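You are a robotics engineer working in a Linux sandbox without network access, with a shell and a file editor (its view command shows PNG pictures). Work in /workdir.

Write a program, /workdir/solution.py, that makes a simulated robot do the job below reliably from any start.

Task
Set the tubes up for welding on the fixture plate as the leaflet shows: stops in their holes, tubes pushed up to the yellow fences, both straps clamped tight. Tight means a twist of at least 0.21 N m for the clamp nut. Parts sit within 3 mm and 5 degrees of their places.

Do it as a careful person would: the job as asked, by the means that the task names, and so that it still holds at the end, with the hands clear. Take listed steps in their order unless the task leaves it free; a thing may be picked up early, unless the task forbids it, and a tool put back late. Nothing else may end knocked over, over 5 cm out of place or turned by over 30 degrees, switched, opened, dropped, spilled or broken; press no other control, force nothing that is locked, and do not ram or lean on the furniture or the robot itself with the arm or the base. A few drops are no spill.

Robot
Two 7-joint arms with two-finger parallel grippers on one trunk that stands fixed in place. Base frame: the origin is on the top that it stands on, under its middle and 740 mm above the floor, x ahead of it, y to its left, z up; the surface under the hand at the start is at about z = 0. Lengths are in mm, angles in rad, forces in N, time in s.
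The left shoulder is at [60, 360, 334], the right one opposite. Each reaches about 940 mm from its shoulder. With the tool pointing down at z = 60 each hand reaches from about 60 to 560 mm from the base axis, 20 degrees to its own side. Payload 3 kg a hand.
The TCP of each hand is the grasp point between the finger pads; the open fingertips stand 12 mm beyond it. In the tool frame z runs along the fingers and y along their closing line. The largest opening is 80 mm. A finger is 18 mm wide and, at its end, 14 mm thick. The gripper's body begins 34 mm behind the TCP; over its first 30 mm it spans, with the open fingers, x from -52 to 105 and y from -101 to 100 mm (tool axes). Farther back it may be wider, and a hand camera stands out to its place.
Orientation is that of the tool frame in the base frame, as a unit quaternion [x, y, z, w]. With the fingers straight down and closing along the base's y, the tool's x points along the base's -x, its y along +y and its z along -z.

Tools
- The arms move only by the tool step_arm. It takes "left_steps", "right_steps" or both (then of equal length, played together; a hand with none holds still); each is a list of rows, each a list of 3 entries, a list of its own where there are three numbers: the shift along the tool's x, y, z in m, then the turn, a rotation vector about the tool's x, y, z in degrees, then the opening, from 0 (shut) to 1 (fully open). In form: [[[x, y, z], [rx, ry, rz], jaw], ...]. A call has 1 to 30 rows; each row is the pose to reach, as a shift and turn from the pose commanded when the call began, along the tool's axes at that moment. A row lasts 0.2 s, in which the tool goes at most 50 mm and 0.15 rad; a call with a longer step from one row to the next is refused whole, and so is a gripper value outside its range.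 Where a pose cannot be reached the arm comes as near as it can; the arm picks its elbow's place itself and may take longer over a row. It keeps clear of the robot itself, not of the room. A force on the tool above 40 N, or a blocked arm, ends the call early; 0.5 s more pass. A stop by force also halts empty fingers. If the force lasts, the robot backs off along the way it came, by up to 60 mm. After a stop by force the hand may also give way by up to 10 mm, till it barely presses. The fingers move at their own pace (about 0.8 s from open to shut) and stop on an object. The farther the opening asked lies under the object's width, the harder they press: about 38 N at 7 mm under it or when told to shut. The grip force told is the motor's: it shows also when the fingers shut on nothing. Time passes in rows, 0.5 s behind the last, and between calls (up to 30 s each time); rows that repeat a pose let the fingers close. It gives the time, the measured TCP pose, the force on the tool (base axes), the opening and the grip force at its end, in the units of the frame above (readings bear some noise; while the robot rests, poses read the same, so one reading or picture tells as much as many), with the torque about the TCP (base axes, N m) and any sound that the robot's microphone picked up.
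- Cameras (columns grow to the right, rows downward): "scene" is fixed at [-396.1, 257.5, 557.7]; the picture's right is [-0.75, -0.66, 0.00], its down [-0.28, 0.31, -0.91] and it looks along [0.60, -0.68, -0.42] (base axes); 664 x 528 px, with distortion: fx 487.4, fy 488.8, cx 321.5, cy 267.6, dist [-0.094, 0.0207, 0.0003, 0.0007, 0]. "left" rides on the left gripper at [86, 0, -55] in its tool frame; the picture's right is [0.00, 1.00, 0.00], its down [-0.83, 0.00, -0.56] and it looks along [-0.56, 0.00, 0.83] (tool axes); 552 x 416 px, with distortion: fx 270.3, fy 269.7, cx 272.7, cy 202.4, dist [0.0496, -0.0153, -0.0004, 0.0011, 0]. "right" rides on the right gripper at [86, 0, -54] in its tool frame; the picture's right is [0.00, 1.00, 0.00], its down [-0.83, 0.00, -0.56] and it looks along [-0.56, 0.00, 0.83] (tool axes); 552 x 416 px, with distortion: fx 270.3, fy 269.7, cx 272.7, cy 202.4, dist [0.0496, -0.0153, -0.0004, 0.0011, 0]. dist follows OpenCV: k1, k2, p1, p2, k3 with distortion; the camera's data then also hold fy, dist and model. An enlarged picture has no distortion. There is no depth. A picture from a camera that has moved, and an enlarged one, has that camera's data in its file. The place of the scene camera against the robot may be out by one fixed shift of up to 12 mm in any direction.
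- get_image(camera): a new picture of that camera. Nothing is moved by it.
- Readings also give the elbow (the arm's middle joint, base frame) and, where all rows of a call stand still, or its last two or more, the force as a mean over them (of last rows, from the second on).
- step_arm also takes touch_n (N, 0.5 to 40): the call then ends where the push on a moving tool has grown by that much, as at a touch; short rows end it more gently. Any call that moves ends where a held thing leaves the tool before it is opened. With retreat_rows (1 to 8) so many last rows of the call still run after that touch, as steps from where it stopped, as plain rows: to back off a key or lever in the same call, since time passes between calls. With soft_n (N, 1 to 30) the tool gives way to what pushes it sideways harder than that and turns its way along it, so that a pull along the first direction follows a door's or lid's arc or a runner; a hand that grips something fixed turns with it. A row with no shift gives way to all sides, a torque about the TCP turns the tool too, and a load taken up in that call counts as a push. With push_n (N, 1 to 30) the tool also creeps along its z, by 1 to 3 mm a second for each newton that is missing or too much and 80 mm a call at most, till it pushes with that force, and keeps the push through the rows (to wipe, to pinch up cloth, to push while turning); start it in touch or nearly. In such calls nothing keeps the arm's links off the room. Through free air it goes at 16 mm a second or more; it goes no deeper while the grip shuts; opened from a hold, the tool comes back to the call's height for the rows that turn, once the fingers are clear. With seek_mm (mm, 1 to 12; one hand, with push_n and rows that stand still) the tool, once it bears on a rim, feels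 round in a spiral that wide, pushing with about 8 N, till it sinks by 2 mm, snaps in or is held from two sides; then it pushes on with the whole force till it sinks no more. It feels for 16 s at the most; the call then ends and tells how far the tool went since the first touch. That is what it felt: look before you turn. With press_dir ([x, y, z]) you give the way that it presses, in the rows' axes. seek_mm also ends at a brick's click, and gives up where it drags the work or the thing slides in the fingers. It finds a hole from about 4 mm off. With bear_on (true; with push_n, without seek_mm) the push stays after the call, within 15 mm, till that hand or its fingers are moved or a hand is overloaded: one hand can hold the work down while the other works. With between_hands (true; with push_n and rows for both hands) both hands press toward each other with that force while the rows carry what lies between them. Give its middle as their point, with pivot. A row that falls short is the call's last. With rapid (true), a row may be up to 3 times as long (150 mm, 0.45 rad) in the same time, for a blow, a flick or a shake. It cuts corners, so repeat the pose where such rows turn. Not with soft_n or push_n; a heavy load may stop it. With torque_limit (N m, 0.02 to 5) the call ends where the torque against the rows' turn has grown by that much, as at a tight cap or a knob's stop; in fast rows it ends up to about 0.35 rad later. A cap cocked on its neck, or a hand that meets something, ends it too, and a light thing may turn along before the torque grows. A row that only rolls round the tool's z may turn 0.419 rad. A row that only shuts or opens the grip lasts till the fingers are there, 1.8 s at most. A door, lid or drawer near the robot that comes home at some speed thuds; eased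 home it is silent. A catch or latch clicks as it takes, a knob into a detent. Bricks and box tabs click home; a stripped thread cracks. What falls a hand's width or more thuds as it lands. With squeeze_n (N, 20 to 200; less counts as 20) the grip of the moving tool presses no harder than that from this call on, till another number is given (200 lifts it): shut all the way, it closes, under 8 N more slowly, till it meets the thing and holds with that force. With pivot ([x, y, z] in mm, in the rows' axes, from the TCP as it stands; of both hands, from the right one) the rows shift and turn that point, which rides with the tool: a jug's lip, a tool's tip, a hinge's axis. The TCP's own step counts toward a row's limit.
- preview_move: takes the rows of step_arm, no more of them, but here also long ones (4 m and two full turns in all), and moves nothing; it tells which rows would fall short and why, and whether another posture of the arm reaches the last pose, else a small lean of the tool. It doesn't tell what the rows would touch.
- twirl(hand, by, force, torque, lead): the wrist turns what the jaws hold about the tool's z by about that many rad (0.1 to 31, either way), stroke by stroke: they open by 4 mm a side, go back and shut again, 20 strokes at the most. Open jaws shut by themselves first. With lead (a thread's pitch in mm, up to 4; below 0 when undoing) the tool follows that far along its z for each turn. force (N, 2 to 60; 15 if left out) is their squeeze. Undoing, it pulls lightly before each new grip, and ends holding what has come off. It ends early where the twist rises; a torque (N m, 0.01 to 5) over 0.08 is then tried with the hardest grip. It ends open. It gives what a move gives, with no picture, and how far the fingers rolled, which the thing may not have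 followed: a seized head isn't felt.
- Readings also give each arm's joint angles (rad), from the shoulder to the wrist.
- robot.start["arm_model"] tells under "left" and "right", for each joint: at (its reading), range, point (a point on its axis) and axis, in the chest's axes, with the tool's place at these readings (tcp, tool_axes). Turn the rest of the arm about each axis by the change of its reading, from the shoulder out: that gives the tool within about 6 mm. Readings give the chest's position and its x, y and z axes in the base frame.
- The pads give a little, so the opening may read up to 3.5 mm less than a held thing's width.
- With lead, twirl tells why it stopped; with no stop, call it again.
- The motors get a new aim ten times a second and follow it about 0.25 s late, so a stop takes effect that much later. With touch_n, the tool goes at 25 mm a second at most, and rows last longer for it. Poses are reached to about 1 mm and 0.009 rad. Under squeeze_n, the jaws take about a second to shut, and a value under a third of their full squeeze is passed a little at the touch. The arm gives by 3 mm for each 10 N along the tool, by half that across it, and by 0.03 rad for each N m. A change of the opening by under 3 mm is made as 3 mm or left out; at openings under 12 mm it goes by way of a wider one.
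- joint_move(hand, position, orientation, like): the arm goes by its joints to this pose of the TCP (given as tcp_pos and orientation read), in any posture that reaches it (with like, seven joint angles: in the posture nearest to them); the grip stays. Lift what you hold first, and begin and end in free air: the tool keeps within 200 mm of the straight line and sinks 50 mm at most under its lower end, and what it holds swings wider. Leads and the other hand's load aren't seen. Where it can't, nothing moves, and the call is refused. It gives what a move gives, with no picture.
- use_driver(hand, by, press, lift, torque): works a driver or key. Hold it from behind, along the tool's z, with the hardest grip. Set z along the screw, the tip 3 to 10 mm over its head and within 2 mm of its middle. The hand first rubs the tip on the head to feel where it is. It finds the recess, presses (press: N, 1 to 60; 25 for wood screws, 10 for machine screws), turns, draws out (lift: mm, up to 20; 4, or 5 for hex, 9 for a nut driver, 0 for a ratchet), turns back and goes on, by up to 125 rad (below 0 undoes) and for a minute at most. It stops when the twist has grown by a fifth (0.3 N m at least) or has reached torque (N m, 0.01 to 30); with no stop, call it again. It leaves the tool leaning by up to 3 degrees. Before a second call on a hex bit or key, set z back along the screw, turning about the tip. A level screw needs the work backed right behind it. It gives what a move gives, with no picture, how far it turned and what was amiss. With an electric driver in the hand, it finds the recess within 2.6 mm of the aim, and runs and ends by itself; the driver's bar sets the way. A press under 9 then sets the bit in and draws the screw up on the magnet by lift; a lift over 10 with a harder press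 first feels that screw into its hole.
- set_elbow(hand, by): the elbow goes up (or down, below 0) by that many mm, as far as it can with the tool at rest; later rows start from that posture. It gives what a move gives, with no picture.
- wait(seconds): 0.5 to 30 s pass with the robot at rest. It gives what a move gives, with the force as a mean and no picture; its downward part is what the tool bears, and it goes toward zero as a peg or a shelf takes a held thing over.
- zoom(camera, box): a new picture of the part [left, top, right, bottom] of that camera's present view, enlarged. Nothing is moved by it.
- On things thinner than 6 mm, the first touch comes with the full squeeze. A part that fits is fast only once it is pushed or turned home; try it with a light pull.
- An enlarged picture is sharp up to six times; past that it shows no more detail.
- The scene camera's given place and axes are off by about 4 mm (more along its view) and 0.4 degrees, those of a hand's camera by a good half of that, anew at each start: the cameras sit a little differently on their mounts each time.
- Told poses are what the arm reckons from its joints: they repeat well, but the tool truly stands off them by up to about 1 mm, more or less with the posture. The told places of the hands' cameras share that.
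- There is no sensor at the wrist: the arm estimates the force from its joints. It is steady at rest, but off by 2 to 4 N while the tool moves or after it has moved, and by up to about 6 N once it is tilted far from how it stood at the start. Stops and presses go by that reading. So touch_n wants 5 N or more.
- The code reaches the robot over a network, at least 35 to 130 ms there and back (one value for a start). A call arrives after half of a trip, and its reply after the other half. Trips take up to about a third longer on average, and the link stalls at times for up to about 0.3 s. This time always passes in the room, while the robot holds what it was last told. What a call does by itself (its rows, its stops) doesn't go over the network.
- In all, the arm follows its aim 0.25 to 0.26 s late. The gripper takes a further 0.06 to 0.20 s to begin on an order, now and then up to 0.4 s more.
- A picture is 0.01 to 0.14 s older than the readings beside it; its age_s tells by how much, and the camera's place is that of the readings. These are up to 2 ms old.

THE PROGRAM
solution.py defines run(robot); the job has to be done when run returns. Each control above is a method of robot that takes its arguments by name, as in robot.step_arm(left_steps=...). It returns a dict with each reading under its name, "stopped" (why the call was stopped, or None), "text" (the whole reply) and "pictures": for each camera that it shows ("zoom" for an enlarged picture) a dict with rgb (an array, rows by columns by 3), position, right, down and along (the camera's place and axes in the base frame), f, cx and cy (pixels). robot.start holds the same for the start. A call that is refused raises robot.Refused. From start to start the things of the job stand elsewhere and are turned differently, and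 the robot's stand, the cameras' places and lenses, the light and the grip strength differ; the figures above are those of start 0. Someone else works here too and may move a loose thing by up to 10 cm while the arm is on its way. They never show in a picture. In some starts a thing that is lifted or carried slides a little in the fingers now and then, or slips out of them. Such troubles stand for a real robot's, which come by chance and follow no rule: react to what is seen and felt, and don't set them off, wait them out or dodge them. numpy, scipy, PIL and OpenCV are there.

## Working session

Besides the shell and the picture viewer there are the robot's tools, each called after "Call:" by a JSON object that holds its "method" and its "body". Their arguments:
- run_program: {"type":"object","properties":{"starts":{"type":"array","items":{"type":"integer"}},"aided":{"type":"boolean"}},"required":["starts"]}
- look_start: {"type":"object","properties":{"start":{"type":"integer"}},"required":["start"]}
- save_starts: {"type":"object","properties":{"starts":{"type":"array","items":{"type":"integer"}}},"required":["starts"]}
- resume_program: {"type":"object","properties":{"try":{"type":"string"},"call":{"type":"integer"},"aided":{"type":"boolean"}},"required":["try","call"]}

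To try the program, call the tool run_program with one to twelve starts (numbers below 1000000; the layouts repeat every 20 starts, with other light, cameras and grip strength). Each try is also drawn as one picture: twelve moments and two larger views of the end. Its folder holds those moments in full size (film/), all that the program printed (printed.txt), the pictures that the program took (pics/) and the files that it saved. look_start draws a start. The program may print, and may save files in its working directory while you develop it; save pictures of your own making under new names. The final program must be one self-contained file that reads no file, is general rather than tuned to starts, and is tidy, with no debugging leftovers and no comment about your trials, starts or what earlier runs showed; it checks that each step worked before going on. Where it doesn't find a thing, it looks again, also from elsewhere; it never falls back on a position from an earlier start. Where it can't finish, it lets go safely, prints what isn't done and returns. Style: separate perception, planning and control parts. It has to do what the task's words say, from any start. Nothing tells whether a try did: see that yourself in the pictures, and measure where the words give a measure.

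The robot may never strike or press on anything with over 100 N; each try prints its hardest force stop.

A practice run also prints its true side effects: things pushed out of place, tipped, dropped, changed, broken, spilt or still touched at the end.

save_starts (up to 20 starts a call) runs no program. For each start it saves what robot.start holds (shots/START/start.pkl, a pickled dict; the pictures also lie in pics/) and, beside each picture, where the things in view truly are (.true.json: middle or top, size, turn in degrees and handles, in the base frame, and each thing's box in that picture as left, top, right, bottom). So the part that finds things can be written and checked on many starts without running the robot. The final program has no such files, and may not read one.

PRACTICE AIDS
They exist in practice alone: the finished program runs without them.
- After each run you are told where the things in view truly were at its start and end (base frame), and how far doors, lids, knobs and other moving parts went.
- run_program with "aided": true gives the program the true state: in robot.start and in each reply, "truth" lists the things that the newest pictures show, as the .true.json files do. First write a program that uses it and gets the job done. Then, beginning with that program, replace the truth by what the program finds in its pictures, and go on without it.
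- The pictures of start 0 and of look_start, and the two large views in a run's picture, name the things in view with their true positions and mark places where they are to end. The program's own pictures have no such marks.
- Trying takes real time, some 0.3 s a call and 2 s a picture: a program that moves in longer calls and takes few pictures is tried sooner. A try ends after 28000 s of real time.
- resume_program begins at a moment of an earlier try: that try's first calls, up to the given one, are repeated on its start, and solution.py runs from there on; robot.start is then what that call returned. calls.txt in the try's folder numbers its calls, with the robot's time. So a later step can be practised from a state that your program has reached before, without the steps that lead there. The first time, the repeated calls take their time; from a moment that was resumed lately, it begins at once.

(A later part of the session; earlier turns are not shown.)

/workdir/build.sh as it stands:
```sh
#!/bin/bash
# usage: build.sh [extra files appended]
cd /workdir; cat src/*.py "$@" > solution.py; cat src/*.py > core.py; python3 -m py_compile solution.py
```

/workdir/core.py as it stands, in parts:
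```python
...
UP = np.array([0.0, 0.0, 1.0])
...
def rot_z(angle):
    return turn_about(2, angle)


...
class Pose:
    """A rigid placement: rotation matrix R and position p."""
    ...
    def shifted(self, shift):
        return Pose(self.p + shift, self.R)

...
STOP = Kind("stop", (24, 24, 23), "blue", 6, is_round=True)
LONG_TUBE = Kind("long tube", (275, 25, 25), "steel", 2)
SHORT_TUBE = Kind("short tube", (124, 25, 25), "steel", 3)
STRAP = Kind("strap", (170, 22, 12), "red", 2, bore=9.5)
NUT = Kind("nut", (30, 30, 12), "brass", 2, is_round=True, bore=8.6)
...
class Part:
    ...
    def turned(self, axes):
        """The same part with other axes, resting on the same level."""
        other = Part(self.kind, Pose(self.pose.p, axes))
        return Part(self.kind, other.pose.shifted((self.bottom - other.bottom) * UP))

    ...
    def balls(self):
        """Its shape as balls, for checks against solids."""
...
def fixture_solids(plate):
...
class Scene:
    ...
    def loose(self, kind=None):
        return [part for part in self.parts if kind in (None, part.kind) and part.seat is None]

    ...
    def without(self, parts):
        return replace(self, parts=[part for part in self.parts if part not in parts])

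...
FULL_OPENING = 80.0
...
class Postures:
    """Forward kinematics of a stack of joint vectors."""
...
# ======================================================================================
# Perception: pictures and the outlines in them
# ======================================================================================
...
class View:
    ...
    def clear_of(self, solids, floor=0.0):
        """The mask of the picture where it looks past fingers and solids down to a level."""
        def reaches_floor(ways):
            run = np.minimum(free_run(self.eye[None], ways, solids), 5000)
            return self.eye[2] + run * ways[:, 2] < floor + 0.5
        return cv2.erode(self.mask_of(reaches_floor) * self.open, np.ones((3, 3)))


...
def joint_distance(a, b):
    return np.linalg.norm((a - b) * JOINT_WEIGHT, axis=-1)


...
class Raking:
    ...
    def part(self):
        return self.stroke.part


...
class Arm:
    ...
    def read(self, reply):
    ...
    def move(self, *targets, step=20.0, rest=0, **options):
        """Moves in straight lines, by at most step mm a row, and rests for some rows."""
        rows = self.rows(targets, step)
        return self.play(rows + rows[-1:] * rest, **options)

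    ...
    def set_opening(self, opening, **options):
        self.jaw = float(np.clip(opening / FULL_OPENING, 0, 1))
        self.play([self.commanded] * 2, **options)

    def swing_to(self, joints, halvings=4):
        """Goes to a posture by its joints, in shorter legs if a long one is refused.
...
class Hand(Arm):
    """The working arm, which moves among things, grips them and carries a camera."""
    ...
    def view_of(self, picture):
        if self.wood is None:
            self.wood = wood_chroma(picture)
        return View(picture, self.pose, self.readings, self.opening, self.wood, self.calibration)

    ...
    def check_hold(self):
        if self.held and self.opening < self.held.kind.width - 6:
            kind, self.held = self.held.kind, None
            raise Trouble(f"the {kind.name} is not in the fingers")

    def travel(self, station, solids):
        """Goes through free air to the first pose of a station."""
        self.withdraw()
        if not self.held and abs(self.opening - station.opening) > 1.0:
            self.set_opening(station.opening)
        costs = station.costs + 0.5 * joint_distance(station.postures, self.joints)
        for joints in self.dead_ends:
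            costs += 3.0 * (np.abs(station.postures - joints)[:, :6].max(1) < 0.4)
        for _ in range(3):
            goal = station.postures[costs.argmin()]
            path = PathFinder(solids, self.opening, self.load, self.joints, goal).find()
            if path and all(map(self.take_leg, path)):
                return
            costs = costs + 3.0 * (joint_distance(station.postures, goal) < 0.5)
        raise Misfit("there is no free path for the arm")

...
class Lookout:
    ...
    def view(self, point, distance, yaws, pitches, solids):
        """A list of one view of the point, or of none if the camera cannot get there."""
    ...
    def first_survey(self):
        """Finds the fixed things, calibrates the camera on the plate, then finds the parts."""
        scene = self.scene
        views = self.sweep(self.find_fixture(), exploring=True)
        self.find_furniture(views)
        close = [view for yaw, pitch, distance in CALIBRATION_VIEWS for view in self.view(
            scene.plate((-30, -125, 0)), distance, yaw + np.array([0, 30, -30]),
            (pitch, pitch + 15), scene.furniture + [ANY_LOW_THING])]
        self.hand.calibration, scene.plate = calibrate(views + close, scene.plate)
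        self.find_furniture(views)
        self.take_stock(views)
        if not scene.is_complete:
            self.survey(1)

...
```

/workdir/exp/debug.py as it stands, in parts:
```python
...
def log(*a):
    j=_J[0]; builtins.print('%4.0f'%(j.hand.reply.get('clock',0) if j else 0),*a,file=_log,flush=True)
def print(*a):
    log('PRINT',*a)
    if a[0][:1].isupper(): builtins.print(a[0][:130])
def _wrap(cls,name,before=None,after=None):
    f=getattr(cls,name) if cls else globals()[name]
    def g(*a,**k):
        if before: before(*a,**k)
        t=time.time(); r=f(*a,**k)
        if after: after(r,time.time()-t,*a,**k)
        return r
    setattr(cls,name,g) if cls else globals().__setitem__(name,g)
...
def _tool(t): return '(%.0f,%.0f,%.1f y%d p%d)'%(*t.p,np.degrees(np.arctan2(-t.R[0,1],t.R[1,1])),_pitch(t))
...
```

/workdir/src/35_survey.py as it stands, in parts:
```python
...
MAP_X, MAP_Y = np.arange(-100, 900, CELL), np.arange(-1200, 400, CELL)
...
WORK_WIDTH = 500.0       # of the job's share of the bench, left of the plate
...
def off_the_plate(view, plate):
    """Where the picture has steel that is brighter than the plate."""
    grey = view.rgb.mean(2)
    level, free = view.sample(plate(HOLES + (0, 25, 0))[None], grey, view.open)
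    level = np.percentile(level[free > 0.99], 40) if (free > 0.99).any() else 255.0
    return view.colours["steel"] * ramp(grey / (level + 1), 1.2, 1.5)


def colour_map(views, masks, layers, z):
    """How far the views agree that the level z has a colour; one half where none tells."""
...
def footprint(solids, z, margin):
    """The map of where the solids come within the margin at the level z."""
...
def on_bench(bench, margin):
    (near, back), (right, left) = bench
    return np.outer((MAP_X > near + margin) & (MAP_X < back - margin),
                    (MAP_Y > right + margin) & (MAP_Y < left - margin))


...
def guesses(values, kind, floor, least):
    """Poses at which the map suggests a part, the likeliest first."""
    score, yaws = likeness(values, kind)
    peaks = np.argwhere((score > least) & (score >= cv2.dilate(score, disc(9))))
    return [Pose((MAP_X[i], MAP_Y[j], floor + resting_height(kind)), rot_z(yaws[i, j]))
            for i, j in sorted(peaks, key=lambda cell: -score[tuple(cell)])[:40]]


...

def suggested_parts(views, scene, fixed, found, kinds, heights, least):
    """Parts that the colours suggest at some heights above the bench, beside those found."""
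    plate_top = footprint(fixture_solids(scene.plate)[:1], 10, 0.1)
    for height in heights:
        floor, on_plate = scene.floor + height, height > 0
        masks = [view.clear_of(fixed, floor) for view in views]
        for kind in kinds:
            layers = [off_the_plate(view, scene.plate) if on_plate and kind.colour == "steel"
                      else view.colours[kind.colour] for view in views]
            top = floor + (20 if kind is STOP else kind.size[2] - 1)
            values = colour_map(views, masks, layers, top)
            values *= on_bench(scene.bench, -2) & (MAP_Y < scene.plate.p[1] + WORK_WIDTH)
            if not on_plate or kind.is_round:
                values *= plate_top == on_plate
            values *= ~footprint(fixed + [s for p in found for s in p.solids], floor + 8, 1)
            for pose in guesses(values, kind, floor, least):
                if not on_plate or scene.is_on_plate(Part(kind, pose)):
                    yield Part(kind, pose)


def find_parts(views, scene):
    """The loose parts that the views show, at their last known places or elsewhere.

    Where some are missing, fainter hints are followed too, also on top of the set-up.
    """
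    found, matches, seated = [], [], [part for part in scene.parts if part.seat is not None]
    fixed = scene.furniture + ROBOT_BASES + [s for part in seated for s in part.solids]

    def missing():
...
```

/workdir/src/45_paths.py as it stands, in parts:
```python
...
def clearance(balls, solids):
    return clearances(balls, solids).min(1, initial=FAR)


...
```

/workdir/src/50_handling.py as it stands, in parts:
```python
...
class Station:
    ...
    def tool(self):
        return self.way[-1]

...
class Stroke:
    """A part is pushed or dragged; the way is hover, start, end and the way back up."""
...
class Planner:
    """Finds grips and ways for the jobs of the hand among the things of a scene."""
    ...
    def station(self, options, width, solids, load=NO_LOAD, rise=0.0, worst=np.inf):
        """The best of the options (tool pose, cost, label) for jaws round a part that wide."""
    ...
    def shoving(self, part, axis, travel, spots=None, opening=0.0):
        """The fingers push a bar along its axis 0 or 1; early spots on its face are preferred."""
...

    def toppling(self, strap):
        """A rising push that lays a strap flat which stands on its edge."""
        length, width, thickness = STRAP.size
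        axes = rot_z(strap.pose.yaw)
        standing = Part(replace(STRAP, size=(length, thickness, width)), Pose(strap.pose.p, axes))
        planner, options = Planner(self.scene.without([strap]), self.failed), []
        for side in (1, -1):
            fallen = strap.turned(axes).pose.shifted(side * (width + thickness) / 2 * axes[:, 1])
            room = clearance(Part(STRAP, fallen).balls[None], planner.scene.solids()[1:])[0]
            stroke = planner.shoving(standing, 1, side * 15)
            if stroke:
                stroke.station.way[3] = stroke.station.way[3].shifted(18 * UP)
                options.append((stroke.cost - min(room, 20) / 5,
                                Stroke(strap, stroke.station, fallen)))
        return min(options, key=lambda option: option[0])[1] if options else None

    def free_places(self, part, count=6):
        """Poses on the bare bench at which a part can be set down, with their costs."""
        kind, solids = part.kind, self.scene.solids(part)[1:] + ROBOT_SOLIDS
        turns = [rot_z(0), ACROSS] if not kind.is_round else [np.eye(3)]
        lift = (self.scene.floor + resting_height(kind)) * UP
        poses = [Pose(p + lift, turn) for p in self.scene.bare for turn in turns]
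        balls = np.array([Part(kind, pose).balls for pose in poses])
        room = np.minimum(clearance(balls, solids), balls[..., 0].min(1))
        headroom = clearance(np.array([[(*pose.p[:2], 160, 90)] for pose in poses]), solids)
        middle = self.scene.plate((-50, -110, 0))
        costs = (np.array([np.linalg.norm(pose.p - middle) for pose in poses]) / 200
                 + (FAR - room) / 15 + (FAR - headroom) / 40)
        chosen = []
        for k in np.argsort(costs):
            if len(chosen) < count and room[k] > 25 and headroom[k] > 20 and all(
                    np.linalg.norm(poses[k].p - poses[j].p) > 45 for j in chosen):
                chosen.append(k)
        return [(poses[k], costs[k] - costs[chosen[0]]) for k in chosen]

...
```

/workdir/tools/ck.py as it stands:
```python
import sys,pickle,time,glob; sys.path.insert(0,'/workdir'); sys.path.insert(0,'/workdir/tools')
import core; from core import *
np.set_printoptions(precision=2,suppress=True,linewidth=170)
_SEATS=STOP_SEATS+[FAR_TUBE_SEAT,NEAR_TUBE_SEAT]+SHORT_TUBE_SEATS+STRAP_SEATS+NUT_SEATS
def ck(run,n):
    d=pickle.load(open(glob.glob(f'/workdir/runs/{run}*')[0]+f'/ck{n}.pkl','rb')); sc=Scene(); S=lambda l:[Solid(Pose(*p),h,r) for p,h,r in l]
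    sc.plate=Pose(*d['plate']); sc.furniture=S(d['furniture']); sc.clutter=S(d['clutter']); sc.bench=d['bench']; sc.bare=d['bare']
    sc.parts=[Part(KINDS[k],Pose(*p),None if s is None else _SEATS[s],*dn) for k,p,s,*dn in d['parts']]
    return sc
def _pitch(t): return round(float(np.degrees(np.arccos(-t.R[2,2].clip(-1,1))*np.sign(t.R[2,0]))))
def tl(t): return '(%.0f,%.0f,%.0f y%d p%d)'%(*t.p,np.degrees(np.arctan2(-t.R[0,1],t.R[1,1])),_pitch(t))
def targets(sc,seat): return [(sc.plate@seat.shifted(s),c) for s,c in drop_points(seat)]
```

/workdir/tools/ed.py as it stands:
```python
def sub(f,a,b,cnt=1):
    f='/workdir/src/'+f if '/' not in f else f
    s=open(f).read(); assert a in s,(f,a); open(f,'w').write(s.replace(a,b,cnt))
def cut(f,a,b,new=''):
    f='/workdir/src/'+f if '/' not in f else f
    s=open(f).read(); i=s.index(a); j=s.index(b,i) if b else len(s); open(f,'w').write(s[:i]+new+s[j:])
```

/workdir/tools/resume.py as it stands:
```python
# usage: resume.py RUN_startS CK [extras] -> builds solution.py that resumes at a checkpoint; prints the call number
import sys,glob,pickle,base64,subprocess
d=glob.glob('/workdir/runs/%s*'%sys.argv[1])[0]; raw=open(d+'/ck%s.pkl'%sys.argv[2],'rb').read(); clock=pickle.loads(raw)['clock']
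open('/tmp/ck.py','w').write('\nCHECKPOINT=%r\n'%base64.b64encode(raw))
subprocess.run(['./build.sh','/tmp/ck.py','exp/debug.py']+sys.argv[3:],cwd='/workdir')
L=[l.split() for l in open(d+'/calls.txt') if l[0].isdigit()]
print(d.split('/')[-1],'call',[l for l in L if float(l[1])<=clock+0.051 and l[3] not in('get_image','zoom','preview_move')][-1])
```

View /workdir/v/t.png

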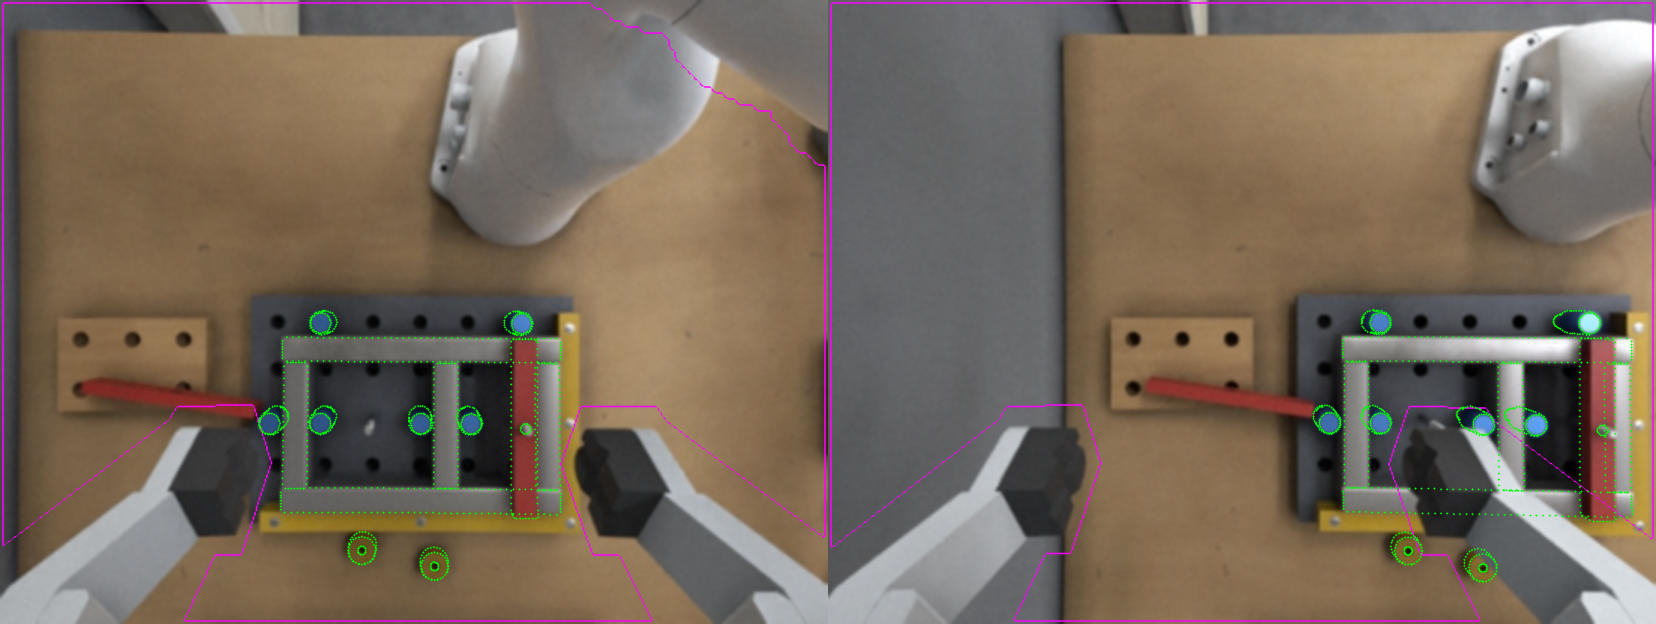

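```bash
cd /workdir && export OMP_NUM_THREADS=1 && python - <<'E'
exec(open('tools/ed.py').read())
cut('src/35_survey.py','def suggested_parts(','def find_parts(','''def suggested_parts(views, scene, fixed, found, kinds, heights, least):
    """Parts that the colours suggest at some heights above the bench, where something bears them."""
    beside_plate = ~footprint(fixture_solids(scene.plate)[:1], 10, 0.1)
    for height in heights:
        floor = scene.floor + height
        masks = [view.clear_of(fixed, floor) for view in views]
        for kind in kinds:
            layers = [off_the_plate(view, scene.plate) if height and kind.colour == "steel"
                      else view.colours[kind.colour] for view in views]
            solids = fixed + [solid for part in found for solid in part.solids]
            top = floor + (20 if kind is STOP else kind.size[2] - 1)
            values = colour_map(views, masks, layers, top) * (height > 0 or beside_plate)
            values *= on_bench(scene.bench, -2) & (MAP_Y < scene.plate.p[1] + WORK_WIDTH)
            values *= ~footprint(solids, floor + 8, 1)
            for pose in guesses(values, kind, floor, least):
                if not height or clearance(Part(kind, pose).balls[None], solids)[0] < 4:
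                    yield Part(kind, pose)


''')
E
./build.sh exp/debug.py && python tools/rs.py 053_start279 105 110 -a && python tools/rs.py 053_start279 53 58 -a; cat tools/ed.py; sed -n 1,60p src/45_paths.py
```

```text
053_start279 105 110 True 11s [6, 2, 3, 2, 2] strap[292, -713, 31] r90 t0 y82; nut[474, -449, 6] r0 t-0 y-0; nut[458, -527, 6] r0 t-0 y-0
053_start279 53 58 False 13s [6, 2, 3, 2, 2] stop[277, -596, 32] r-0 t-90 y65; short[393, -848, 13] r0 t0 y165; strap[422, -689, 6] r0 t0 y175; strap[291, -713, 31] r90 t0 y82; nut[458, -526, 6] r0 t-0 y-0; nut[474, -449, 6] r0 t-0 y-0
def sub(f,a,b,cnt=1):
    f='/workdir/src/'+f if '/' not in f else f
    s=open(f).read(); assert a in s,(f,a); open(f,'w').write(s.replace(a,b,cnt))
def cut(f,a,b,new=''):
    f='/workdir/src/'+f if '/' not in f else f
    s=open(f).read(); i=s.index(a); j=s.index(b,i) if b else len(s); open(f,'w').write(s[:i]+new+s[j:])


# ======================================================================================
# Planning: clearances, postures and paths
# ======================================================================================

FAR = 80.0               # clearances beyond this do not matter
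JOINT_WEIGHT = np.array([1.0, 1.0, 0.8, 1.0, 0.6, 0.6, 0.4])
SMOOTH_STEP = 0.6        # that a joint may turn between two poses of a way
NO_LOAD = np.zeros((0, 4))
TRAVEL_ROOM = 28.0
LINK_ROOM = 14.0         # that the arm's links always keep
EXPLORATIONS = 1200
SWAY = np.radians(1.8)   # of a load on one leg, beyond which joint_move leaves the direct way
UNFOLDED = np.array([1.9, 1.3])      # angles of the elbow and of the wrist
ANY_LOOSE_PART = block((-2000, 2000), (-2000, 2000), (-100, 25))


def clearances(balls, solids):
    """For each stack of balls, its least distance to each of the solids."""
    points, radius = balls[..., :3], balls[..., 3]
    columns, reach = np.ascontiguousarray(points.transpose(0, 2, 1)), radius.max(initial=0) + FAR
    low, high = columns.min(2) - reach, columns.max(2) + reach
    room = np.full((len(balls), len(solids)), FAR)
    for k, solid in enumerate(solids):
        lower, upper = solid.bounds()
        near = ((high > lower) & (low < upper)).all(1)
        if near.any():
            room[near, k] = (solid.distance(points[near]) - radius[near]).min(1)
    return room


def clearance(balls, solids):
    return clearances(balls, solids).min(1, initial=FAR)


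def hand_clearance(tools, opening, solids):
    """Least distance of the hand from the solids, at each tool pose."""
    balls = carried(hand_balls(opening, True), np.array([t.p for t in tools]),
                    np.array([t.R for t in tools]))
    return clearance(balls, solids)


def posture_room(joints, solids):
    """A measure in mm of how freely the arm stands: joint limits, itself and the room."""
    arm = Postures(joints)
    links = arm.link_balls()
    moving = np.concatenate([links[:, :-len(ELBOW_BALLS)], arm.on_tool(COARSE_HAND_BALLS)], 1)
    return np.minimum.reduce([250 * (arm.joint_room() - JOINT_MARGIN), arm.self_room(moving),
                              clearance(links, solids) - LINK_ROOM])


def joint_distance(a, b):
    return np.linalg.norm((a - b) * JOINT_WEIGHT, axis=-1)


def awkwardness(joints):
    """Grows as the elbow leaves its place above the shoulder and as the base turns back."""
    elbow = Postures(joints).elbow - SHOULDER
    return 0.01 * (327 - elbow[:, 2]) + np.maximum(np.abs(joints[:, [0, 2]]) - 1.5, 0).sum(1)
```

```bash
cd /workdir && export OMP_NUM_THREADS=1 && python tools/resume.py 053_start279 16; grep -h "PRINT" runs/05[0-3]*/log.txt | sed 's/^ *[0-9]* //; s/at ([-0-9, ]*)//; s/[0-9.]* mm and [0-9.]* deg//' | cut -c1-110 | sort | uniq -c | sort -rn | head -40
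```

```text
053_start279 call ['619', '1190.0', 's', 'step_arm']
     42 PRINT The tubes are set up and both straps are clamped.
     10 PRINT Looking again: the stop  is no longer there.
     10 PRINT Looking again: no loose strap is to be seen.
      9 PRINT Looking again: the short tube is not in the fingers.
      9 PRINT Looking again: the short tube  is no longer there.
      8 PRINT Looking again: the stop is not in the fingers.
      4 PRINT Looking again: the long tube is not in the fingers.
      3 PRINT Once more: the strap cannot be set down in this grip.
      3 PRINT Looking again: the strap sits askew in the fingers.
      3 PRINT Looking again: the strap is not in the fingers.
      3 PRINT Looking again: the nut is not in the fingers.
      2 PRINT Not done: put in (strap), check (strap), put in (nut), tighten (nut), put in (nut), tighten (nut), check
      2 PRINT Looking again: the strap  is no longer there.
      2 PRINT Looking again: the nut sits askew in the fingers.
      2 PRINT Looking again: the fingers met something beside the long tube .
      1 PRINT The job is not finished: the hand cannot get free.
      1 PRINT The job is not finished: the attempts with the strap have run out.
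      1 PRINT The hand stays as it is: the strap cannot be set down in this grip.
      1 PRINT Planning anew: there is less room for the hand than it seemed.
      1 PRINT Planning anew: the arm cannot follow the way.
      1 PRINT Looking again: the strap does not go down into its place.
      1 PRINT Looking again: the stop does not go down into its place.
      1 PRINT Looking again: the long tube  is no longer there.
      1 PRINT Looking again: the arm met something on its way (stopped (right hand): the force on the tool passed its 
```

Call:
{"method": "resume_program", "body": {"try": "053_start279", "call": 619}}

```text
start 279: the program ran to its end; ended at 2059 s after 390 calls; force stops 1, the hardest at 40 N; side effects: none; picture: runs/054_start279/film.png
truly, at the start (base frame, mm): long tube middle [469.0, -81.0, 13.0], turned 0.0 degrees; long tube middle [231.0, -180.0, 13.0], turned -15.0 degrees; short tube middle [293.0, -270.0, 13.0], turned 5.0 degrees; short tube middle [446.0, -225.0, 13.0], turned 8.0 degrees; short tube middle [394.0, -848.0, 13.0], turned 165.0 degrees; round stop middle [270.0, -661.0, 17.0], turned -70.0 degrees; round stop middle [137.0, -619.0, 17.0], turned -23.0 degrees; round stop middle [210.0, -877.0, 17.0], turned -74.0 degrees; round stop middle [143.0, -435.0, 12.0], turned 93.0 degrees; round stop middle [623.0, -782.0, 17.0], turned -128.0 degrees; round stop middle [137.0, -794.0, 17.0], turned -163.0 degrees; clamp strap middle [423.0, -688.0, 6.0], turned -95.0 degrees; clamp strap middle [462.0, -760.0, 6.0], turned -87.0 degrees; clamp nut middle [475.0, -449.0, 6.0], turned -176.0 degrees; clamp nut middle [458.0, -526.0, 6.0], turned 73.0 degrees; stop block middle [260.0,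 -765.0, 9.0], turned -90.0 degrees
truly, at the end (base frame, mm): long tube middle [241.0, -465.0, 33.0], turned -90.0 degrees; long tube middle [390.0, -465.0, 33.0], turned -90.0 degrees; short tube middle [316.0, -440.0, 33.0], turned 0.0 degrees; short tube middle [316.0, -340.0, 33.0], turned 180.0 degrees; short tube middle [316.0, -589.0, 33.0], turned 0.0 degrees; round stop middle [215.0, -365.0, 26.0], turned -24.0 degrees; round stop middle [315.0, -415.0, 26.0], turned 7.0 degrees; round stop middle [315.0, -565.0, 26.0], turned 31.0 degrees; round stop middle [315.0, -615.0, 26.0], turned 19.0 degrees; round stop middle [315.0, -465.0, 26.0], turned -141.0 degrees; round stop middle [215.0, -565.0, 26.0], turned -27.0 degrees; clamp strap middle [315.0, -365.0, 51.0], turned -90.0 degrees; clamp strap middle [315.0, -515.0, 51.0], turned -90.0 degrees; clamp nut middle [315.0, -365.0, 63.0], turned 44.0 degrees; clamp nut middle [315.0, -515.0, 63.0], turned 7.0 degrees; stop block middle [260.0, -765.0, 9.0], turned -90.0 degrees
Looking again: no loose strap is to be seen.
Planning anew: the strap at (298, -716) lies otherwise than it seemed.
Planning anew: the strap at (301, -717) lies otherwise than it seemed.
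Looking again: the strap at (317, -720) is no longer there.
Planning anew: the strap at (311, -719) lies otherwise than it seemed.
Planning anew: the strap at (318, -720) lies otherwise than it seemed.
Looking again: the strap is not in the fingers.
The tubes are set up and both straps are clamped.
```

```bash
cd /workdir && cut -c1-190 runs/054_start279/log.txt | head -90
```

```text
1190 == put_in strap [ -50. -150.   31.] ck1
1190 PRINT Looking again: no loose strap is to be seen.
1223   review v6 True lo(-0.5,-0.7,0.1) lo(-0.3,-0.4,0.1) sh(0.3,-1.0,0.1) sh(0.4,0.1,0.1) sh(0.5,0.8,0.2) st(-1.1,-0.6,0.2)
1223 stock v6 11s [0, 0, 0, 1, 2] plate [ 364.72 -365.22   20.04] clutter []
1223 == put_in strap [ -50. -150.   31.] ck2
1223 freeing the strap at (292, -713) Stroke the strap at (292, -713) 0s
1223 shove {} 0.0 the strap at (292, -713) [16.81 -2.52 -5.  ] (268,-710,39.0 y-8 p0) cost 0.1
1249   descend gap -0.5 off [-0.19  0.72] cmd [-0.21  0.78 -0.2 ] deg 0.31 F [1.3 0.  0.7] 
1251   play True [ 292.71 -713.19   57.64] want [ 292.78 -713.27   57.76] F [-0.5  0.4  0.1] 
1254 pick the strap at (309, -716) cost 0.0 0.2 0.7 (309,-716,34.0 y81 p0) -> (315,-515,59.0 y179 p0) open 38.0 38.0
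1258   settle v7 strap m 0.66 s 1.00 d [-10.98  -0.27   5.  ] at [ 297.66 -715.91   31.04] e 1.00
1258 PRINT Planning anew: the strap at (298, -716) lies otherwise than it seemed.
1258 == put_in strap [ -50. -150.   31.] ck3
1258 freeing the strap at (298, -716) Stroke the strap at (298, -716) 0s
1258 shove {} 0.0 the strap at (298, -716) [16.77 -2.78 -5.  ] (274,-712,39.0 y-9 p0) cost 0.1
1268   descend gap -0.2 off [-0.69  0.11] cmd [-0.42  0.29 -0.01] deg 0.28 F [-1.6  1.4  0.8] 
1270   play True [ 299.01 -716.21   58.05] want [ 298.61 -716.07   57.76] F [-0.7  2.   1. ] 
1272 pick the strap at (314, -719) cost 0.0 0.2 0.7 (314,-719,34.0 y80 p0) -> (315,-515,59.0 y179 p0) open 38.0 38.0
1277   settle v8 strap m 0.63 s 1.00 d [-13.86   2.1    5.  ] at [ 300.57 -716.59   31.04] e 0.90
1277 PRINT Planning anew: the strap at (301, -717) lies otherwise than it seemed.
1277 == put_in strap [ -50. -150.   31.] ck4
1277 freeing the strap at (301, -717) Stroke the strap at (301, -717) 0s
1277 shove {} 0.0 the strap at (301, -717) [16.73 -3.01 -5.  ] (277,-712,39.0 y-10 p0) cost 0.1
1286   descend gap 0.9 off [0.25 0.05] cmd [0.15 0.14 0.38] deg 0.08 F [0.4 1.5 1.7] 
1289   play True [ 301.61 -716.72   57.86] want [ 301.52 -716.76   57.76] F [0.8 0.2 0.7] 
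1291 pick the strap at (317, -720) cost 0.0 0.2 0.7 (317,-720,34.0 y79 p0) -> (315,-515,59.0 y179 p0) open 38.0 38.0
1296   settle v9 strap m 0.58 s 1.00 d [-13.15   2.32   5.  ] at [ 304.15 -717.28   31.04] e 0.60
1296 PRINT Looking again: the strap at (317, -720) is no longer there.
1319   review v15 True lo(-0.3,-0.6,0.2) lo(-0.5,-0.3,0.1) sh(0.6,-0.6,0.3) sh(0.4,0.1,0.1) sh(0.5,0.9,0.3) st(-1.9,-0.5,0.0)
1319 stock v15 12s [0, 0, 0, 1, 2] plate [ 364.72 -365.22   20.04] clutter []
1319 == put_in strap [ -50. -150.   31.] ck5
1319 freeing the strap at (306, -716) Stroke the strap at (306, -716) 0s
1319 shove {} 0.0 the strap at (306, -716) [16.74 -2.98 -5.  ] (282,-712,39.0 y-10 p0) cost 0.1
1346   descend gap -1.0 off [-0.17 -0.53] cmd [-0.54 -0.17 -0.69] deg 0.38 F [0.1 1.7 1.2] 
1348   play True [ 306.82 -715.68   57.83] want [ 306.95 -715.89   57.76] F [-0.4  1.7  1.1] 
1351 pick the strap at (323, -719) cost 0.0 0.2 0.7 (323,-719,34.0 y-100 p0) -> (315,-515,59.0 y179 p0) open 38.0 38.0
1355   settle v16 strap m 0.95 s 1.00 d [-11.56  -0.1    5.  ] at [ 311.19 -718.8    31.04] e 1.00
1355 PRINT Planning anew: the strap at (311, -719) lies otherwise than it seemed.
1355 == put_in strap [ -50. -150.   31.] ck6
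1355 freeing the strap at (311, -719) Stroke the strap at (311, -719) 0s
1355 shove {} 0.0 the strap at (311, -719) [16.74 -2.95 -5.  ] (288,-715,39.0 y-9 p0) cost 0.2
1365   descend gap -0.2 off [ 0.65 -0.3 ] cmd [ 0.25 -0.1  -0.16] deg 0.17 F [0.2 1.  0.7] 
1367   play True [ 312.61 -718.87   57.41] want [ 312.14 -718.97   57.76] F [0.2 1.3 0.2] 
1370 pick the strap at (328, -722) cost 0.0 0.2 0.7 (328,-722,34.0 y-99 p0) -> (315,-515,59.0 y179 p0) open 38.0 38.0
1374   settle v17 strap m 0.95 s 1.00 d [-10.26   1.9    5.  ] at [ 317.67 -719.85   31.04] e 1.00
1374 PRINT Planning anew: the strap at (318, -720) lies otherwise than it seemed.
1374 == put_in strap [ -50. -150.   31.] ck7
1374 freeing the strap at (318, -720) Stroke the strap at (318, -720) 0s
1374 shove {} 0.0 the strap at (318, -720) [16.83 -2.42 -5.  ] (294,-716,39.0 y-8 p0) cost 0.2
1384   descend gap -0.2 off [-0.02 -0.31] cmd [ 0.01 -0.29 -0.45] deg 0.05 F [-1.5  3.1 -1.2] 
1386   play True [ 318.71 -719.97   58.29] want [ 318.62 -719.99   57.76] F [-2.   2.3  0.6] 
1389 pick the strap at (334, -722) cost 0.0 0.2 0.7 (334,-722,34.0 y81 p0) -> (315,-515,59.0 y179 p0) open 38.0 38.0
1393   settle v18 strap m 0.66 s 1.00 d [ 9.58  1.23 -0.  ] at [ 344.07 -721.05   26.04] e 0.45
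1398   descend gap 0.1 off [-0.19 -0.06] cmd [-0.41  0.26 -0.13] deg 0.23 F [-0.1  2.1  1.5] 
1401   picked w 21.0 F [-1.3  1.7  0.1]
1406   swing False [ 0.14 -0.15 -0.7   2.51 -2.69  0.58 -1.27] [ 0.07 -0.14 -0.64  2.51 -2.68  0.57 -1.26] stopped (right hand): the held thing left the tool; the commanded pose is now the m
1406 PRINT Looking again: the strap is not in the fingers.
1438   review v24 True lo(-0.8,-0.6,0.0) lo(-0.8,-0.5,0.1) sh(-0.1,-1.1,0.0) sh(-0.0,0.1,0.0) sh(0.1,0.9,0.3) st(-1.0,-0.4,0.1)
1438 stock v24 11s [0, 0, 0, 1, 2] plate [ 364.72 -365.22   20.04] clutter [[-33.0, -655.0, 62.0]]
1438 == put_in strap [ -50. -150.   31.] ck8
1438 pick the strap at (487, -735) cost 0.0 0.5 0.7 (487,-735,14.0 y19 p0) -> (315,-515,59.0 y179 p0) open 38.0 38.0
1456   settle v25 strap m 0.99 s 1.00 d [-0.7   0.25  0.  ] at [ 485.98 -734.5     6.04] e 1.00
1462   descend gap 0.3 off [0.19 0.28] cmd [ 0.41  0.41 -0.03] deg 0.25 F [-2.5  2.4  0.7] 
1464   picked w 21.5 F [-1.3  1.9 -0.7]
1474   held v26 m 0.98 s 0.63 d [-0.08 -0.07  0.29] deg [ 0.    0.03 -0.12] e 1.00
1474   shift [0.05 0.28]
1481   descend gap 0.1 off [-0.29  0.29] cmd [-0.32  0.6   0.06] deg 0.26 F [-0.6  0.2  2.1] 
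1499   shift [-0.18  0.31]
1499   shift [ 0.26 -0.03]
1499   shift [-0.14  0.01]
1499   review v29 True lo(-0.5,-0.6,0.0) lo(-0.4,-0.3,0.1) sh(0.1,-1.3,0.1) sh(0.2,-0.0,0.0) sh(-0.2,0.9,0.2) st(-1.0,-0.5,0.0) st(-0.4,0.1,0.1)
1499 == put_in nut [-50.   0.  43.] ck9
1499 pick the nut at (474, -449) cost 0.0 0.2 0.7 (474,-449,14.0 y0 p0) -> (315,-365,78.7 y-105 p0) open 46.0 46.0
1507   settle v30 nut m 1.00 s 1.00 d [-0.09 -0.21 -0.  ] at [ 474.24 -449.66    6.04] e 0.60
1512   descend gap 0.2 off [0.42 0.3 ] cmd [ 0.08  0.39 -0.25] deg 0.18 F [0.1 0.5 1.7] 
1515   picked w 29.0 F [ 0.3  0.5 -0.4]
1522   held v31 m 1.00 s 0.53 d [ 0.    0.08 -0.32] deg [ 0.02 -0.1   0.  ] e 0.60
1522   shift [ 0.03 -0.11]
1527   play False [ 314.66 -365.57   79.38] want [ 314.35 -365.38   78.28] F [ 0.  -0.1  1.5] in row 7 : changed by as much as was asked
1528   play True [ 314.66 -365.57   79.38] want [ 314.35 -365.38   78.28] F [-0.6  0.1  5.6] 
1528   descend gap 0.8 off [0.1  0.15] cmd [-0.2   0.34 -0.3 ] deg 0.12 F [-0.6  0.1  5.6] 
1539 == tighten
1545   shift [-0.04  0.08]
1551   play False [ 314.97 -365.06   88.58] want [ 314.6  -364.8    78.31] F [1.  0.7 2.1] in row 9 : changed by as much as was asked
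1552   play False [ 315.07 -364.96   88.58] want [ 314.6  -364.8    78.31] F [1.4 0.8 2.2] in row 4 : changed by as much as was asked
1552   descend gap 10.5 off [0.38 0.17] cmd [ 0.38  0.17 10.54] deg 0.09 F [1.4 0.8 2.2] in row 4 : changed by as much as was asked
1554   felt 7.5 squeeze 40.8 [-1.31  0.22  1.44  2.67  2.66 -0.49  0.04]
1559   descend gap -0.1 off [ 0.27 -0.14] cmd [ 0.72 -0.07  0.  ] deg 0.13 F [-1.8  0.4  1.2] 
1562   winder span 2.24 [-1.03  0.39  1.25  2.76  2.14 -0.44 -0.19] [-0.65  0.18 -0.83]
1734   roll 0.19 of 2.24 0.12 [-0.15 -0.33  0.51] 0.42 in row 4 : the torque grew by the amount asked
```

```bash
cd /workdir && export OMP_NUM_THREADS=1 && python - <<'E'
exec(open('tools/ed.py').read())
cut('50_handling.py','    def toppling(','    def free_places(','''    def toppling(self, strap):
        """A slowly rising push at the top of a strap that stands on its edge, to lay it flat."""
        length, _, thickness = STRAP.size
        axes = rot_z(strap.pose.yaw)
        top = Part(replace(STRAP, size=(length, thickness, 15)), Pose(strap.pose.p + 3.5 * UP, axes))
        planner, options = Planner(self.scene.without([strap]), self.failed), []
        for side in (1, -1):
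            fallen = strap.turned(axes).pose.shifted(side * 22 * axes[:, 1])
            balls = Part(STRAP, fallen.shifted(10 * UP)).balls
            room = clearance(balls[None], planner.scene.solids())[0]
            stroke = planner.shoving(top, 1, side * 36)
            if stroke:
                stroke.station.way[3] = stroke.station.way[3].shifted(11 * UP)
                options.append((stroke.cost - room / 3, Stroke(strap, stroke.station, fallen)))
        return min(options, key=lambda option: option[0])[1] if options else None

''')
E
cat > exp/drop.py <<'E'

# ---- development only: opens the fingers in mid-carry a few times, and compares surveys with the truth ----
_rng=np.random.default_rng(); _due=set(); _at=[None]; _steps=[0]; _armed=[False]; _truth={}
def _choose(j):
    w=np.array([0.6]*6+[1.2]*2+[1]*3+[1.5]*2+[1.2]*2)
    _due.update(_rng.choice(15,4,replace=False,p=w/w.sum()).tolist()); log('DUE',_due)
_wrap(Job,'work',_choose)
def _arm(j,k,s):
    i=[x is s for x in _SEATS].index(True)
    if i in _due: _due.discard(i); _armed[0]=True
_wrap(Job,'put_in',_arm)
def _path(r,dt,pf):
    h=_J[0].hand
    if r and h.held and _armed[0]:
        q=[h.joints]+list(r); d=np.array([joint_distance(a,b) for a,b in zip(q,q[1:])])+1e-6
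        _at[0]=r[_rng.choice(len(d),p=d/d.sum())]; _armed[0]=False
_wrap(PathFinder,'find',after=_path)
def _leg(h,q):
    if _at[0] is not None and h.held and np.allclose(q,_at[0]):
        _at[0]=None; h.swing_to(h.joints+_rng.uniform(0.05,0.8)*(q-h.joints)); h.check_hold()
        d=Postures(q).tool().p-h.commanded.p; d*=min(1,60/np.linalg.norm(d)); log('DROP',h.held.kind.name,_tool(h.pose))
        builtins.print('DROP',h.held.kind.name,_tool(h.pose))
        h.jaw=(h.opening+5)/FULL_OPENING; h.move(h.commanded.shifted(d),step=20,rest=2); h.set_opening(0.0); h.check_hold()
_wrap(Hand,'take_leg',_leg)
_NAMES={'round stop':STOP,'long tube':LONG_TUBE,'short tube':SHORT_TUBE,'clamp strap':STRAP,'clamp nut':NUT}
def _look(h):
    r=h.robot.get_image(camera='right')
    for t in r.get('truth') or []:
        if t['name'] in _NAMES: _truth[(t['name'],*np.round(t['middle'],-1))]=t
    return h.view_of(r['pictures']['right'])
Hand.look=_look
_wrap(Lookout,'sweep',lambda *a,**k:_truth.clear())
def _compare(r,dt,l,v):
    for t in _truth.values():
        k=_NAMES[t['name']]; P=[p for p in l.scene.parts if p.kind is k]
        mid=lambda p:p.pose((0,0,-5.75*(k is STOP)))
        p=min(P,key=lambda p:np.linalg.norm(mid(p)-t['middle']),default=None)
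        if p is None or np.linalg.norm(mid(p)-t['middle'])>5: log('MISS',t,p and mid(p),p and p.pose.R[2])
    for p in l.scene.loose():
        if p.pose.R[2,2]<0.995 or p.bottom>5: log('ODD',p,p.pose.p,p.pose.R[2])
_wrap(Lookout,'take_stock',after=_compare)
E
cat exp/truth.py | head -30; cat shots/0/pics/*right*.true.json | head -c 900; cat exp/gauge.py | head -20
```

```text
KIND_OF={'round stop':STOP,'long tube':LONG_TUBE,'short tube':SHORT_TUBE,'clamp strap':STRAP,'clamp nut':NUT}
def true_part(t):
    k=KIND_OF[t['name']]; c=np.array(t['centre'],float); a=np.radians(t['yaw'])
    if k is STOP:
        if t['tilt']>45:
            R=lying_axes(a+(-np.pi/2 if abs(t['yaw'])<45 else np.pi/2)); return Part(k,Pose(c+5.75*R[:,2],R))
        return Part(k,Pose(c*[1,1,0]+[0,0,23]))
    if k is STRAP: a+=np.pi/2
    if c[2]<15: c[2]=k.half[2]
    return Part(k,Pose(c,rot_z(a)))
def true_scene(things):
    sb=[t for t in things if t['name']=='stop block'][0]['centre']
    plate=Pose((sb[0]+105,sb[1]+400,20)); wall=sb[1]-135; back=sb[0]+490
    sc=Scene(plate)
    sc.furniture=fixture_solids(plate)+[block_solid(Pose((sb[0],sb[1],0))),block((-500,1500),(wall-500,wall),(0,2000)),block((back,1500),(-2000,2000),(0,2000))]
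    for t in things:
        c=np.array(t['centre'],float)*[1,1,0]
        if 'leaflet' in t['name']: sc.furniture+=leaflet_solids(Pose(c,rot_z(np.radians(t['yaw']+90)))@Pose((-96.5,0,0)))
        elif t['name'] in KIND_OF: sc.parts.append(true_part(t))
        elif t['name']!='stop block':
            s=np.array(t['size'])/2; sc.clutter.append(block((-s[0],s[0]),(-s[1],s[1]),(0,t['foot_top_z'][1]),Pose(c,rot_z(np.radians(t['yaw'])))))
    sc.bench=((-50,back),(wall,600))
    return sc
{"time_s": 0.0, "things": [{"name": "long tube", "centre": [454.0, -92.0, 13.0], "size": [275.0, 25.0, 25.0], "yaw": 9.0, "tilt": 0, "foot_top_z": [0.0, 25.0]}, {"name": "long tube", "centre": [318.0, -186.0, 13.0], "size": [275.0, 25.0, 25.0], "yaw": 1.0, "tilt": 0, "foot_top_z": [0.0, 25.0]}, {"name": "short tube", "centre": [191.0, -261.0, 13.0], "size": [124.0, 25.0, 25.0], "yaw": -8.0, "tilt": 0, "foot_top_z": [0.0, 25.0]}, {"name": "short tube", "centre": [404.0, -257.0, 13.0], "size": [124.0, 25.0, 25.0], "yaw": -177.0, "tilt": 0, "foot_top_z": [0.0, 25.0], "box": [533, 282, 563, 319]}, {"name": "short tube", "centre": [515.0, -806.0, 13.0], "size": [124.0, 25.0, 25.0], "yaw": 179.0, "tilt": 0, "foot_top_z": [0.0, 25.0], "box": [251, 300, 265, 346]}, {"name": "round stop", "centre": [87.0, -527.0, 17.0], "size": [24.0, 24.0, 34.0], "yaw": -150.0, "tilt": 0, "foot_top_z": [0.0, 35.
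_Y=[]
def _yaw(h,c):
    r=h.robot.get_image(camera='right')
    t=r.get('truth') or []
    if isinstance(t,dict): t=t.get('things') or sum([v if isinstance(v,list) else v.get('things',[]) for v in t.values()],[])
    c=[x for x in t if 'nut' in x['name'] and np.linalg.norm(np.array(x['centre'][:2])-c[:2])<10]
    return c and int(c[0]['yaw'])
_wrap(Winder,'stroke',after=lambda r,dt,w,pace,**k:w.height<1.4 and _Y.append('%s%s%s'%('B' if pace>0.2 else 'P' if k.get('torque_limit')==PROOF_TWIST else '[%.1f]'%w.height,_yaw(w.hand,w.seat),'*%.1f'%r[0] if r[1] else '')))
def _flush(*a): log('  X',*a,*_Y); _Y.clear()
_wrap(Job,'tighten',after=lambda *a:_flush())
```

```bash
cd /workdir && export OMP_NUM_THREADS=1 && python - <<'E'
s=open('exp/drop.py').read()
s=s.replace("t['middle']","t['centre']").replace("""    for t in r.get('truth') or []:
""","""    T=r.get('truth') or []
    if isinstance(T,dict): T=T.get('things') or sum([v if isinstance(v,list) else v.get('things',[]) for v in T.values()],[])
    for t in T:
""").replace("log('MISS',t,","log('MISS',t['name'],t['centre'],t['yaw'],t['tilt'],t['foot_top_z'],")
open('exp/drop.py','w').write(s)
E
./build.sh exp/debug.py exp/drop.py && python -c "import solution" && python tools/lint.py; sed -n 60,223p src/45_paths.py
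```

```text
2 long lines; max 101
    return 0.01 * (327 - elbow[:, 2]) + np.maximum(np.abs(joints[:, [0, 2]]) - 1.5, 0).sum(1)


def follow(joints, last, tool):
    """The postures that come of the given ones as the tool goes straight from pose to pose."""
    arm = Postures(joints)
    for share in (1 / 3, 2 / 3, 1, 1):
        arm = arm.toward(last.nudged(share * last.twist_to(tool)))
    return arm.q


def postures_along(tools, solids):
    """Postures at the first pose from which the arm passes freely through the rest.

    Returns them with the least room that is left on the way.
    """
    starts = joints = inverse_kinematics(tools[0])
    room = np.full(len(starts), FAR)
    for last, tool in zip([None] + tools, tools):
        if not len(starts):
            break
        reached = follow(joints, last, tool) if last else joints
        calm = 70 * (SMOOTH_STEP - np.abs(reached - joints).max(1))
        room = np.minimum.reduce([room, calm, posture_room(reached, solids)])
        follows = (room > 0) & (np.linalg.norm(Postures(reached).p - tool.p, axis=1) < 2)
        starts, joints, room = starts[follows], reached[follows], room[follows]
    return starts, room


def roll_range(joints, opening, solids):
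    """By how much the hand is free to roll back and on about its own axis."""
    start, ends = Postures(joints), []
    for pace in (-0.1, 0.1):
        steps = [start]
        for roll in pace * np.arange(1, 36):
            steps.append(steps[-1].toward(start.tool() @ Pose(R=rot_z(roll))))
        arm = Postures(np.vstack([step.q for step in steps]))
        links, hand = arm.link_balls(), arm.on_tool(hand_balls(opening, True))
        room = np.array([clearance(hand, solids + ROBOT_SOLIDS), arm.self_room(hand),
                         clearance(links, solids + ROBOT_SOLIDS) - LINK_ROOM,
                         arm.self_room(links[:, :-len(ELBOW_BALLS)]), 25 * arm.joint_room()])
        free = (room >= np.minimum(2.0, room[:, :1] - 0.3)).all(0)
        ends.append(pace * np.cumprod(free[1:]).sum())
    return np.array(ends)


class PathFinder:
    """Finds a joint-space path through free air for the arm and what it holds."""

    def __init__(self, solids, opening, load, start, goal):
        self.solids = [s for s in solids if s not in ROBOT_SOLIDS] + [ANY_LOOSE_PART]
        self.shape = np.vstack([hand_balls(opening, False), load])
        self.start, self.goal = start, goal
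        self.sway = SWAY if len(load) else np.inf
        self.ends = [(q, *(v[0] for v in self.room(Postures(q)))) for q in (start, goal)]
        self.rng = np.random.default_rng(0)

    def room(self, arm):
        hand, links = arm.on_tool(self.shape), arm.link_balls()
        everything = np.concatenate([hand, links], 1)
        own = np.minimum(arm.self_room(everything[:, :-len(ELBOW_BALLS)]),
                         clearance(everything, ROBOT_SOLIDS))
        spare = 2 * (clearances(links, self.solids) - LINK_ROOM)
        return np.hstack([clearances(hand, self.solids), spare]), own

    def allowed(self, joints):
        """Which postures keep their distance; near the path's ends, as much as those do."""
        arm = Postures(joints)
        room, own = self.room(arm)
        wanted, wanted_own = TRAVEL_ROOM, 3.0
        for end, end_room, end_own in self.ends:
            away = joint_distance(arm.q, end)
            wanted = np.minimum(wanted, end_room - 3 - 0.3 * abs(end_room) + 20 * away[:, None])
            wanted_own = np.minimum(wanted_own, end_own - 1 + 10 * away)
        return ((room >= wanted).all(1) & (own >= wanted_own) & (arm.joint_room() > 0.02)
                & (arm.R[:, 2, 2] < -0.2) & (arm.p[:, 2] < 560))

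    @staticmethod
    def line(a, b):
        return np.linspace(a, b, int(np.abs(b - a).max() / 0.04) + 2)[1:]

    def is_clear(self, a, b):
        line = self.line(a, b)
        return self.allowed(line[::-5]).all() and self.allowed(line).all()

    def random_posture(self, spread):
        """One near the direct way, with the arm unfolded more or less."""
        joints = self.start + np.clip(self.rng.uniform(-0.3, 1.3), 0, 1) * (self.goal - self.start)
        joints[[3, 5]] += self.rng.uniform(-0.5, 1, 2).clip(0) * (UNFOLDED - joints[[3, 5]])
        return np.clip(joints + self.rng.normal(0, spread, 7), JOINT_LOW + 0.1, JOINT_HIGH - 0.1)

    def via_points(self, count):
        """Postures round the direct way, with the tool lifted and drawn away from the foot."""
        found = [self.start]
        for _ in range(count):
            joints = self.random_posture(0.15)
            tool = Postures(joints).tool()
            tool.p += unit((tool.p - SHOULDER) * (1, 1, 0)) * self.rng.uniform(-40, 80)
            tool.p[2] = max(tool.p[2], 90) + self.rng.uniform(0, 100)
            options = inverse_kinematics(tool, joints[6] + np.linspace(-0.6, 0.6, 7))
            if len(options):
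                found.append(options[joint_distance(options, joints).argmin()])
        return list(np.array(found)[self.allowed(np.array(found))][1:])

    def grow(self, tree, target):
        """Extends a tree of branches toward a posture; True if it gets there."""
        branch = tree[joint_distance(np.array([b[-1] for b in tree]), target).argmin()]
        line = self.line(branch[-1], target)
        for begin in range(0, len(line), 8):
            piece = line[begin:begin + 8]
            free = np.cumprod(self.allowed(piece)).sum()
            if free:
                branch = branch + [piece[free - 1]]
                tree.append(branch)
            if free < len(piece):
                return False
        return True

    def explore(self):
        """Grows trees from both ends till they meet; returns the postures on the way."""
        one, other = [[self.start]], [[self.goal]]
        for _ in range(EXPLORATIONS):
            one, other = sorted((other, one), key=len) if self.rng.random() < 0.7 else (other, one)
            self.grow(one, self.random_posture(self.rng.uniform(0.1, 0.9)))
            if self.grow(other, one[-1][-1]):
                return one[-1][1:] + other[-1][1:-1]
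        return []

    def shortest(self, vias):
        """The shortest chain of clear legs over some of the via points, or None."""
        nodes, checked = np.array([self.start, self.goal] + vias), {}
        cost = joint_distance(nodes[:, None], nodes[None]) + 0.25
        while True:
            _, before = dijkstra(cost, indices=0, return_predecessors=True)
            if before[1] < 0:
                return None
            chain = [1]
            while chain[0] != 0:
                chain.insert(0, before[chain[0]])
            for i, j in zip(chain, chain[1:]):
                if (i, j) not in checked:
                    checked[i, j] = self.is_clear(nodes[i], nodes[j])
                if not checked[i, j]:
                    cost[i, j] = cost[j, i] = 0
                    break
            else:
                return [joints for i, j in zip(chain, chain[1:])
                        for joints in split_leg(nodes[i], nodes[j], self.sway)]

    def find(self):
        """The way points of a clear path, or None."""
        return (self.shortest([]) or self.shortest(self.via_points(40))
                or self.shortest(self.explore()))


def split_leg(a, b, sway):
    """Way points of a leg, so close that the tool goes nearly straight and tilts evenly."""
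    arm = Postures(np.linspace(a, b, 9))
    p, up = arm.p, arm.R[:, 2]
    stray = np.linalg.norm(np.cross(p - p[0], unit(p[-1] - p[0] + 1e-6)), axis=1).max()
    uneven = np.linalg.norm(np.cross(up, np.linspace(up[0], up[-1], 9)), axis=1).max()
    if stray < 130 and uneven < sway and p[:, 2].min() > min(p[0, 2], p[-1, 2]) - 30:
        return [b]
    return split_leg(a, (a + b) / 2, sway) + split_leg((a + b) / 2, b, sway)
```

```bash
cd /workdir && export OMP_NUM_THREADS=1 && awk 'length>100 {print FILENAME": "FNR": "$0}' src/*.py; python - <<'E'
exec(open('tools/ed.py').read())
sub('35_survey.py','"""Parts that the colours suggest at some heights above the bench, where something bears them."""','"""Parts that the colours suggest at some heights, where something would bear them."""')
sub('50_handling.py','''        length, _, thickness = STRAP.size
        axes = rot_z(strap.pose.yaw)
        top = Part(replace(STRAP, size=(length, thickness, 15)), Pose(strap.pose.p + 3.5 * UP, axes))
''','''        (length, _, thickness), axes = STRAP.size, rot_z(strap.pose.yaw)
        top = Part(replace(STRAP, size=(length, thickness, 15)),
                   Pose(strap.pose.p + 3.5 * UP, axes))
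''')
E
./build.sh exp/debug.py exp/drop.py && python -c "import solution" && python tools/lint.py
```

```text
src/35_survey.py: 397:     """Parts that the colours suggest at some heights above the bench, where something bears them."""
src/50_handling.py: 538:         top = Part(replace(STRAP, size=(length, thickness, 15)), Pose(strap.pose.p + 3.5 * UP, axes))
0 long lines; max 0
```

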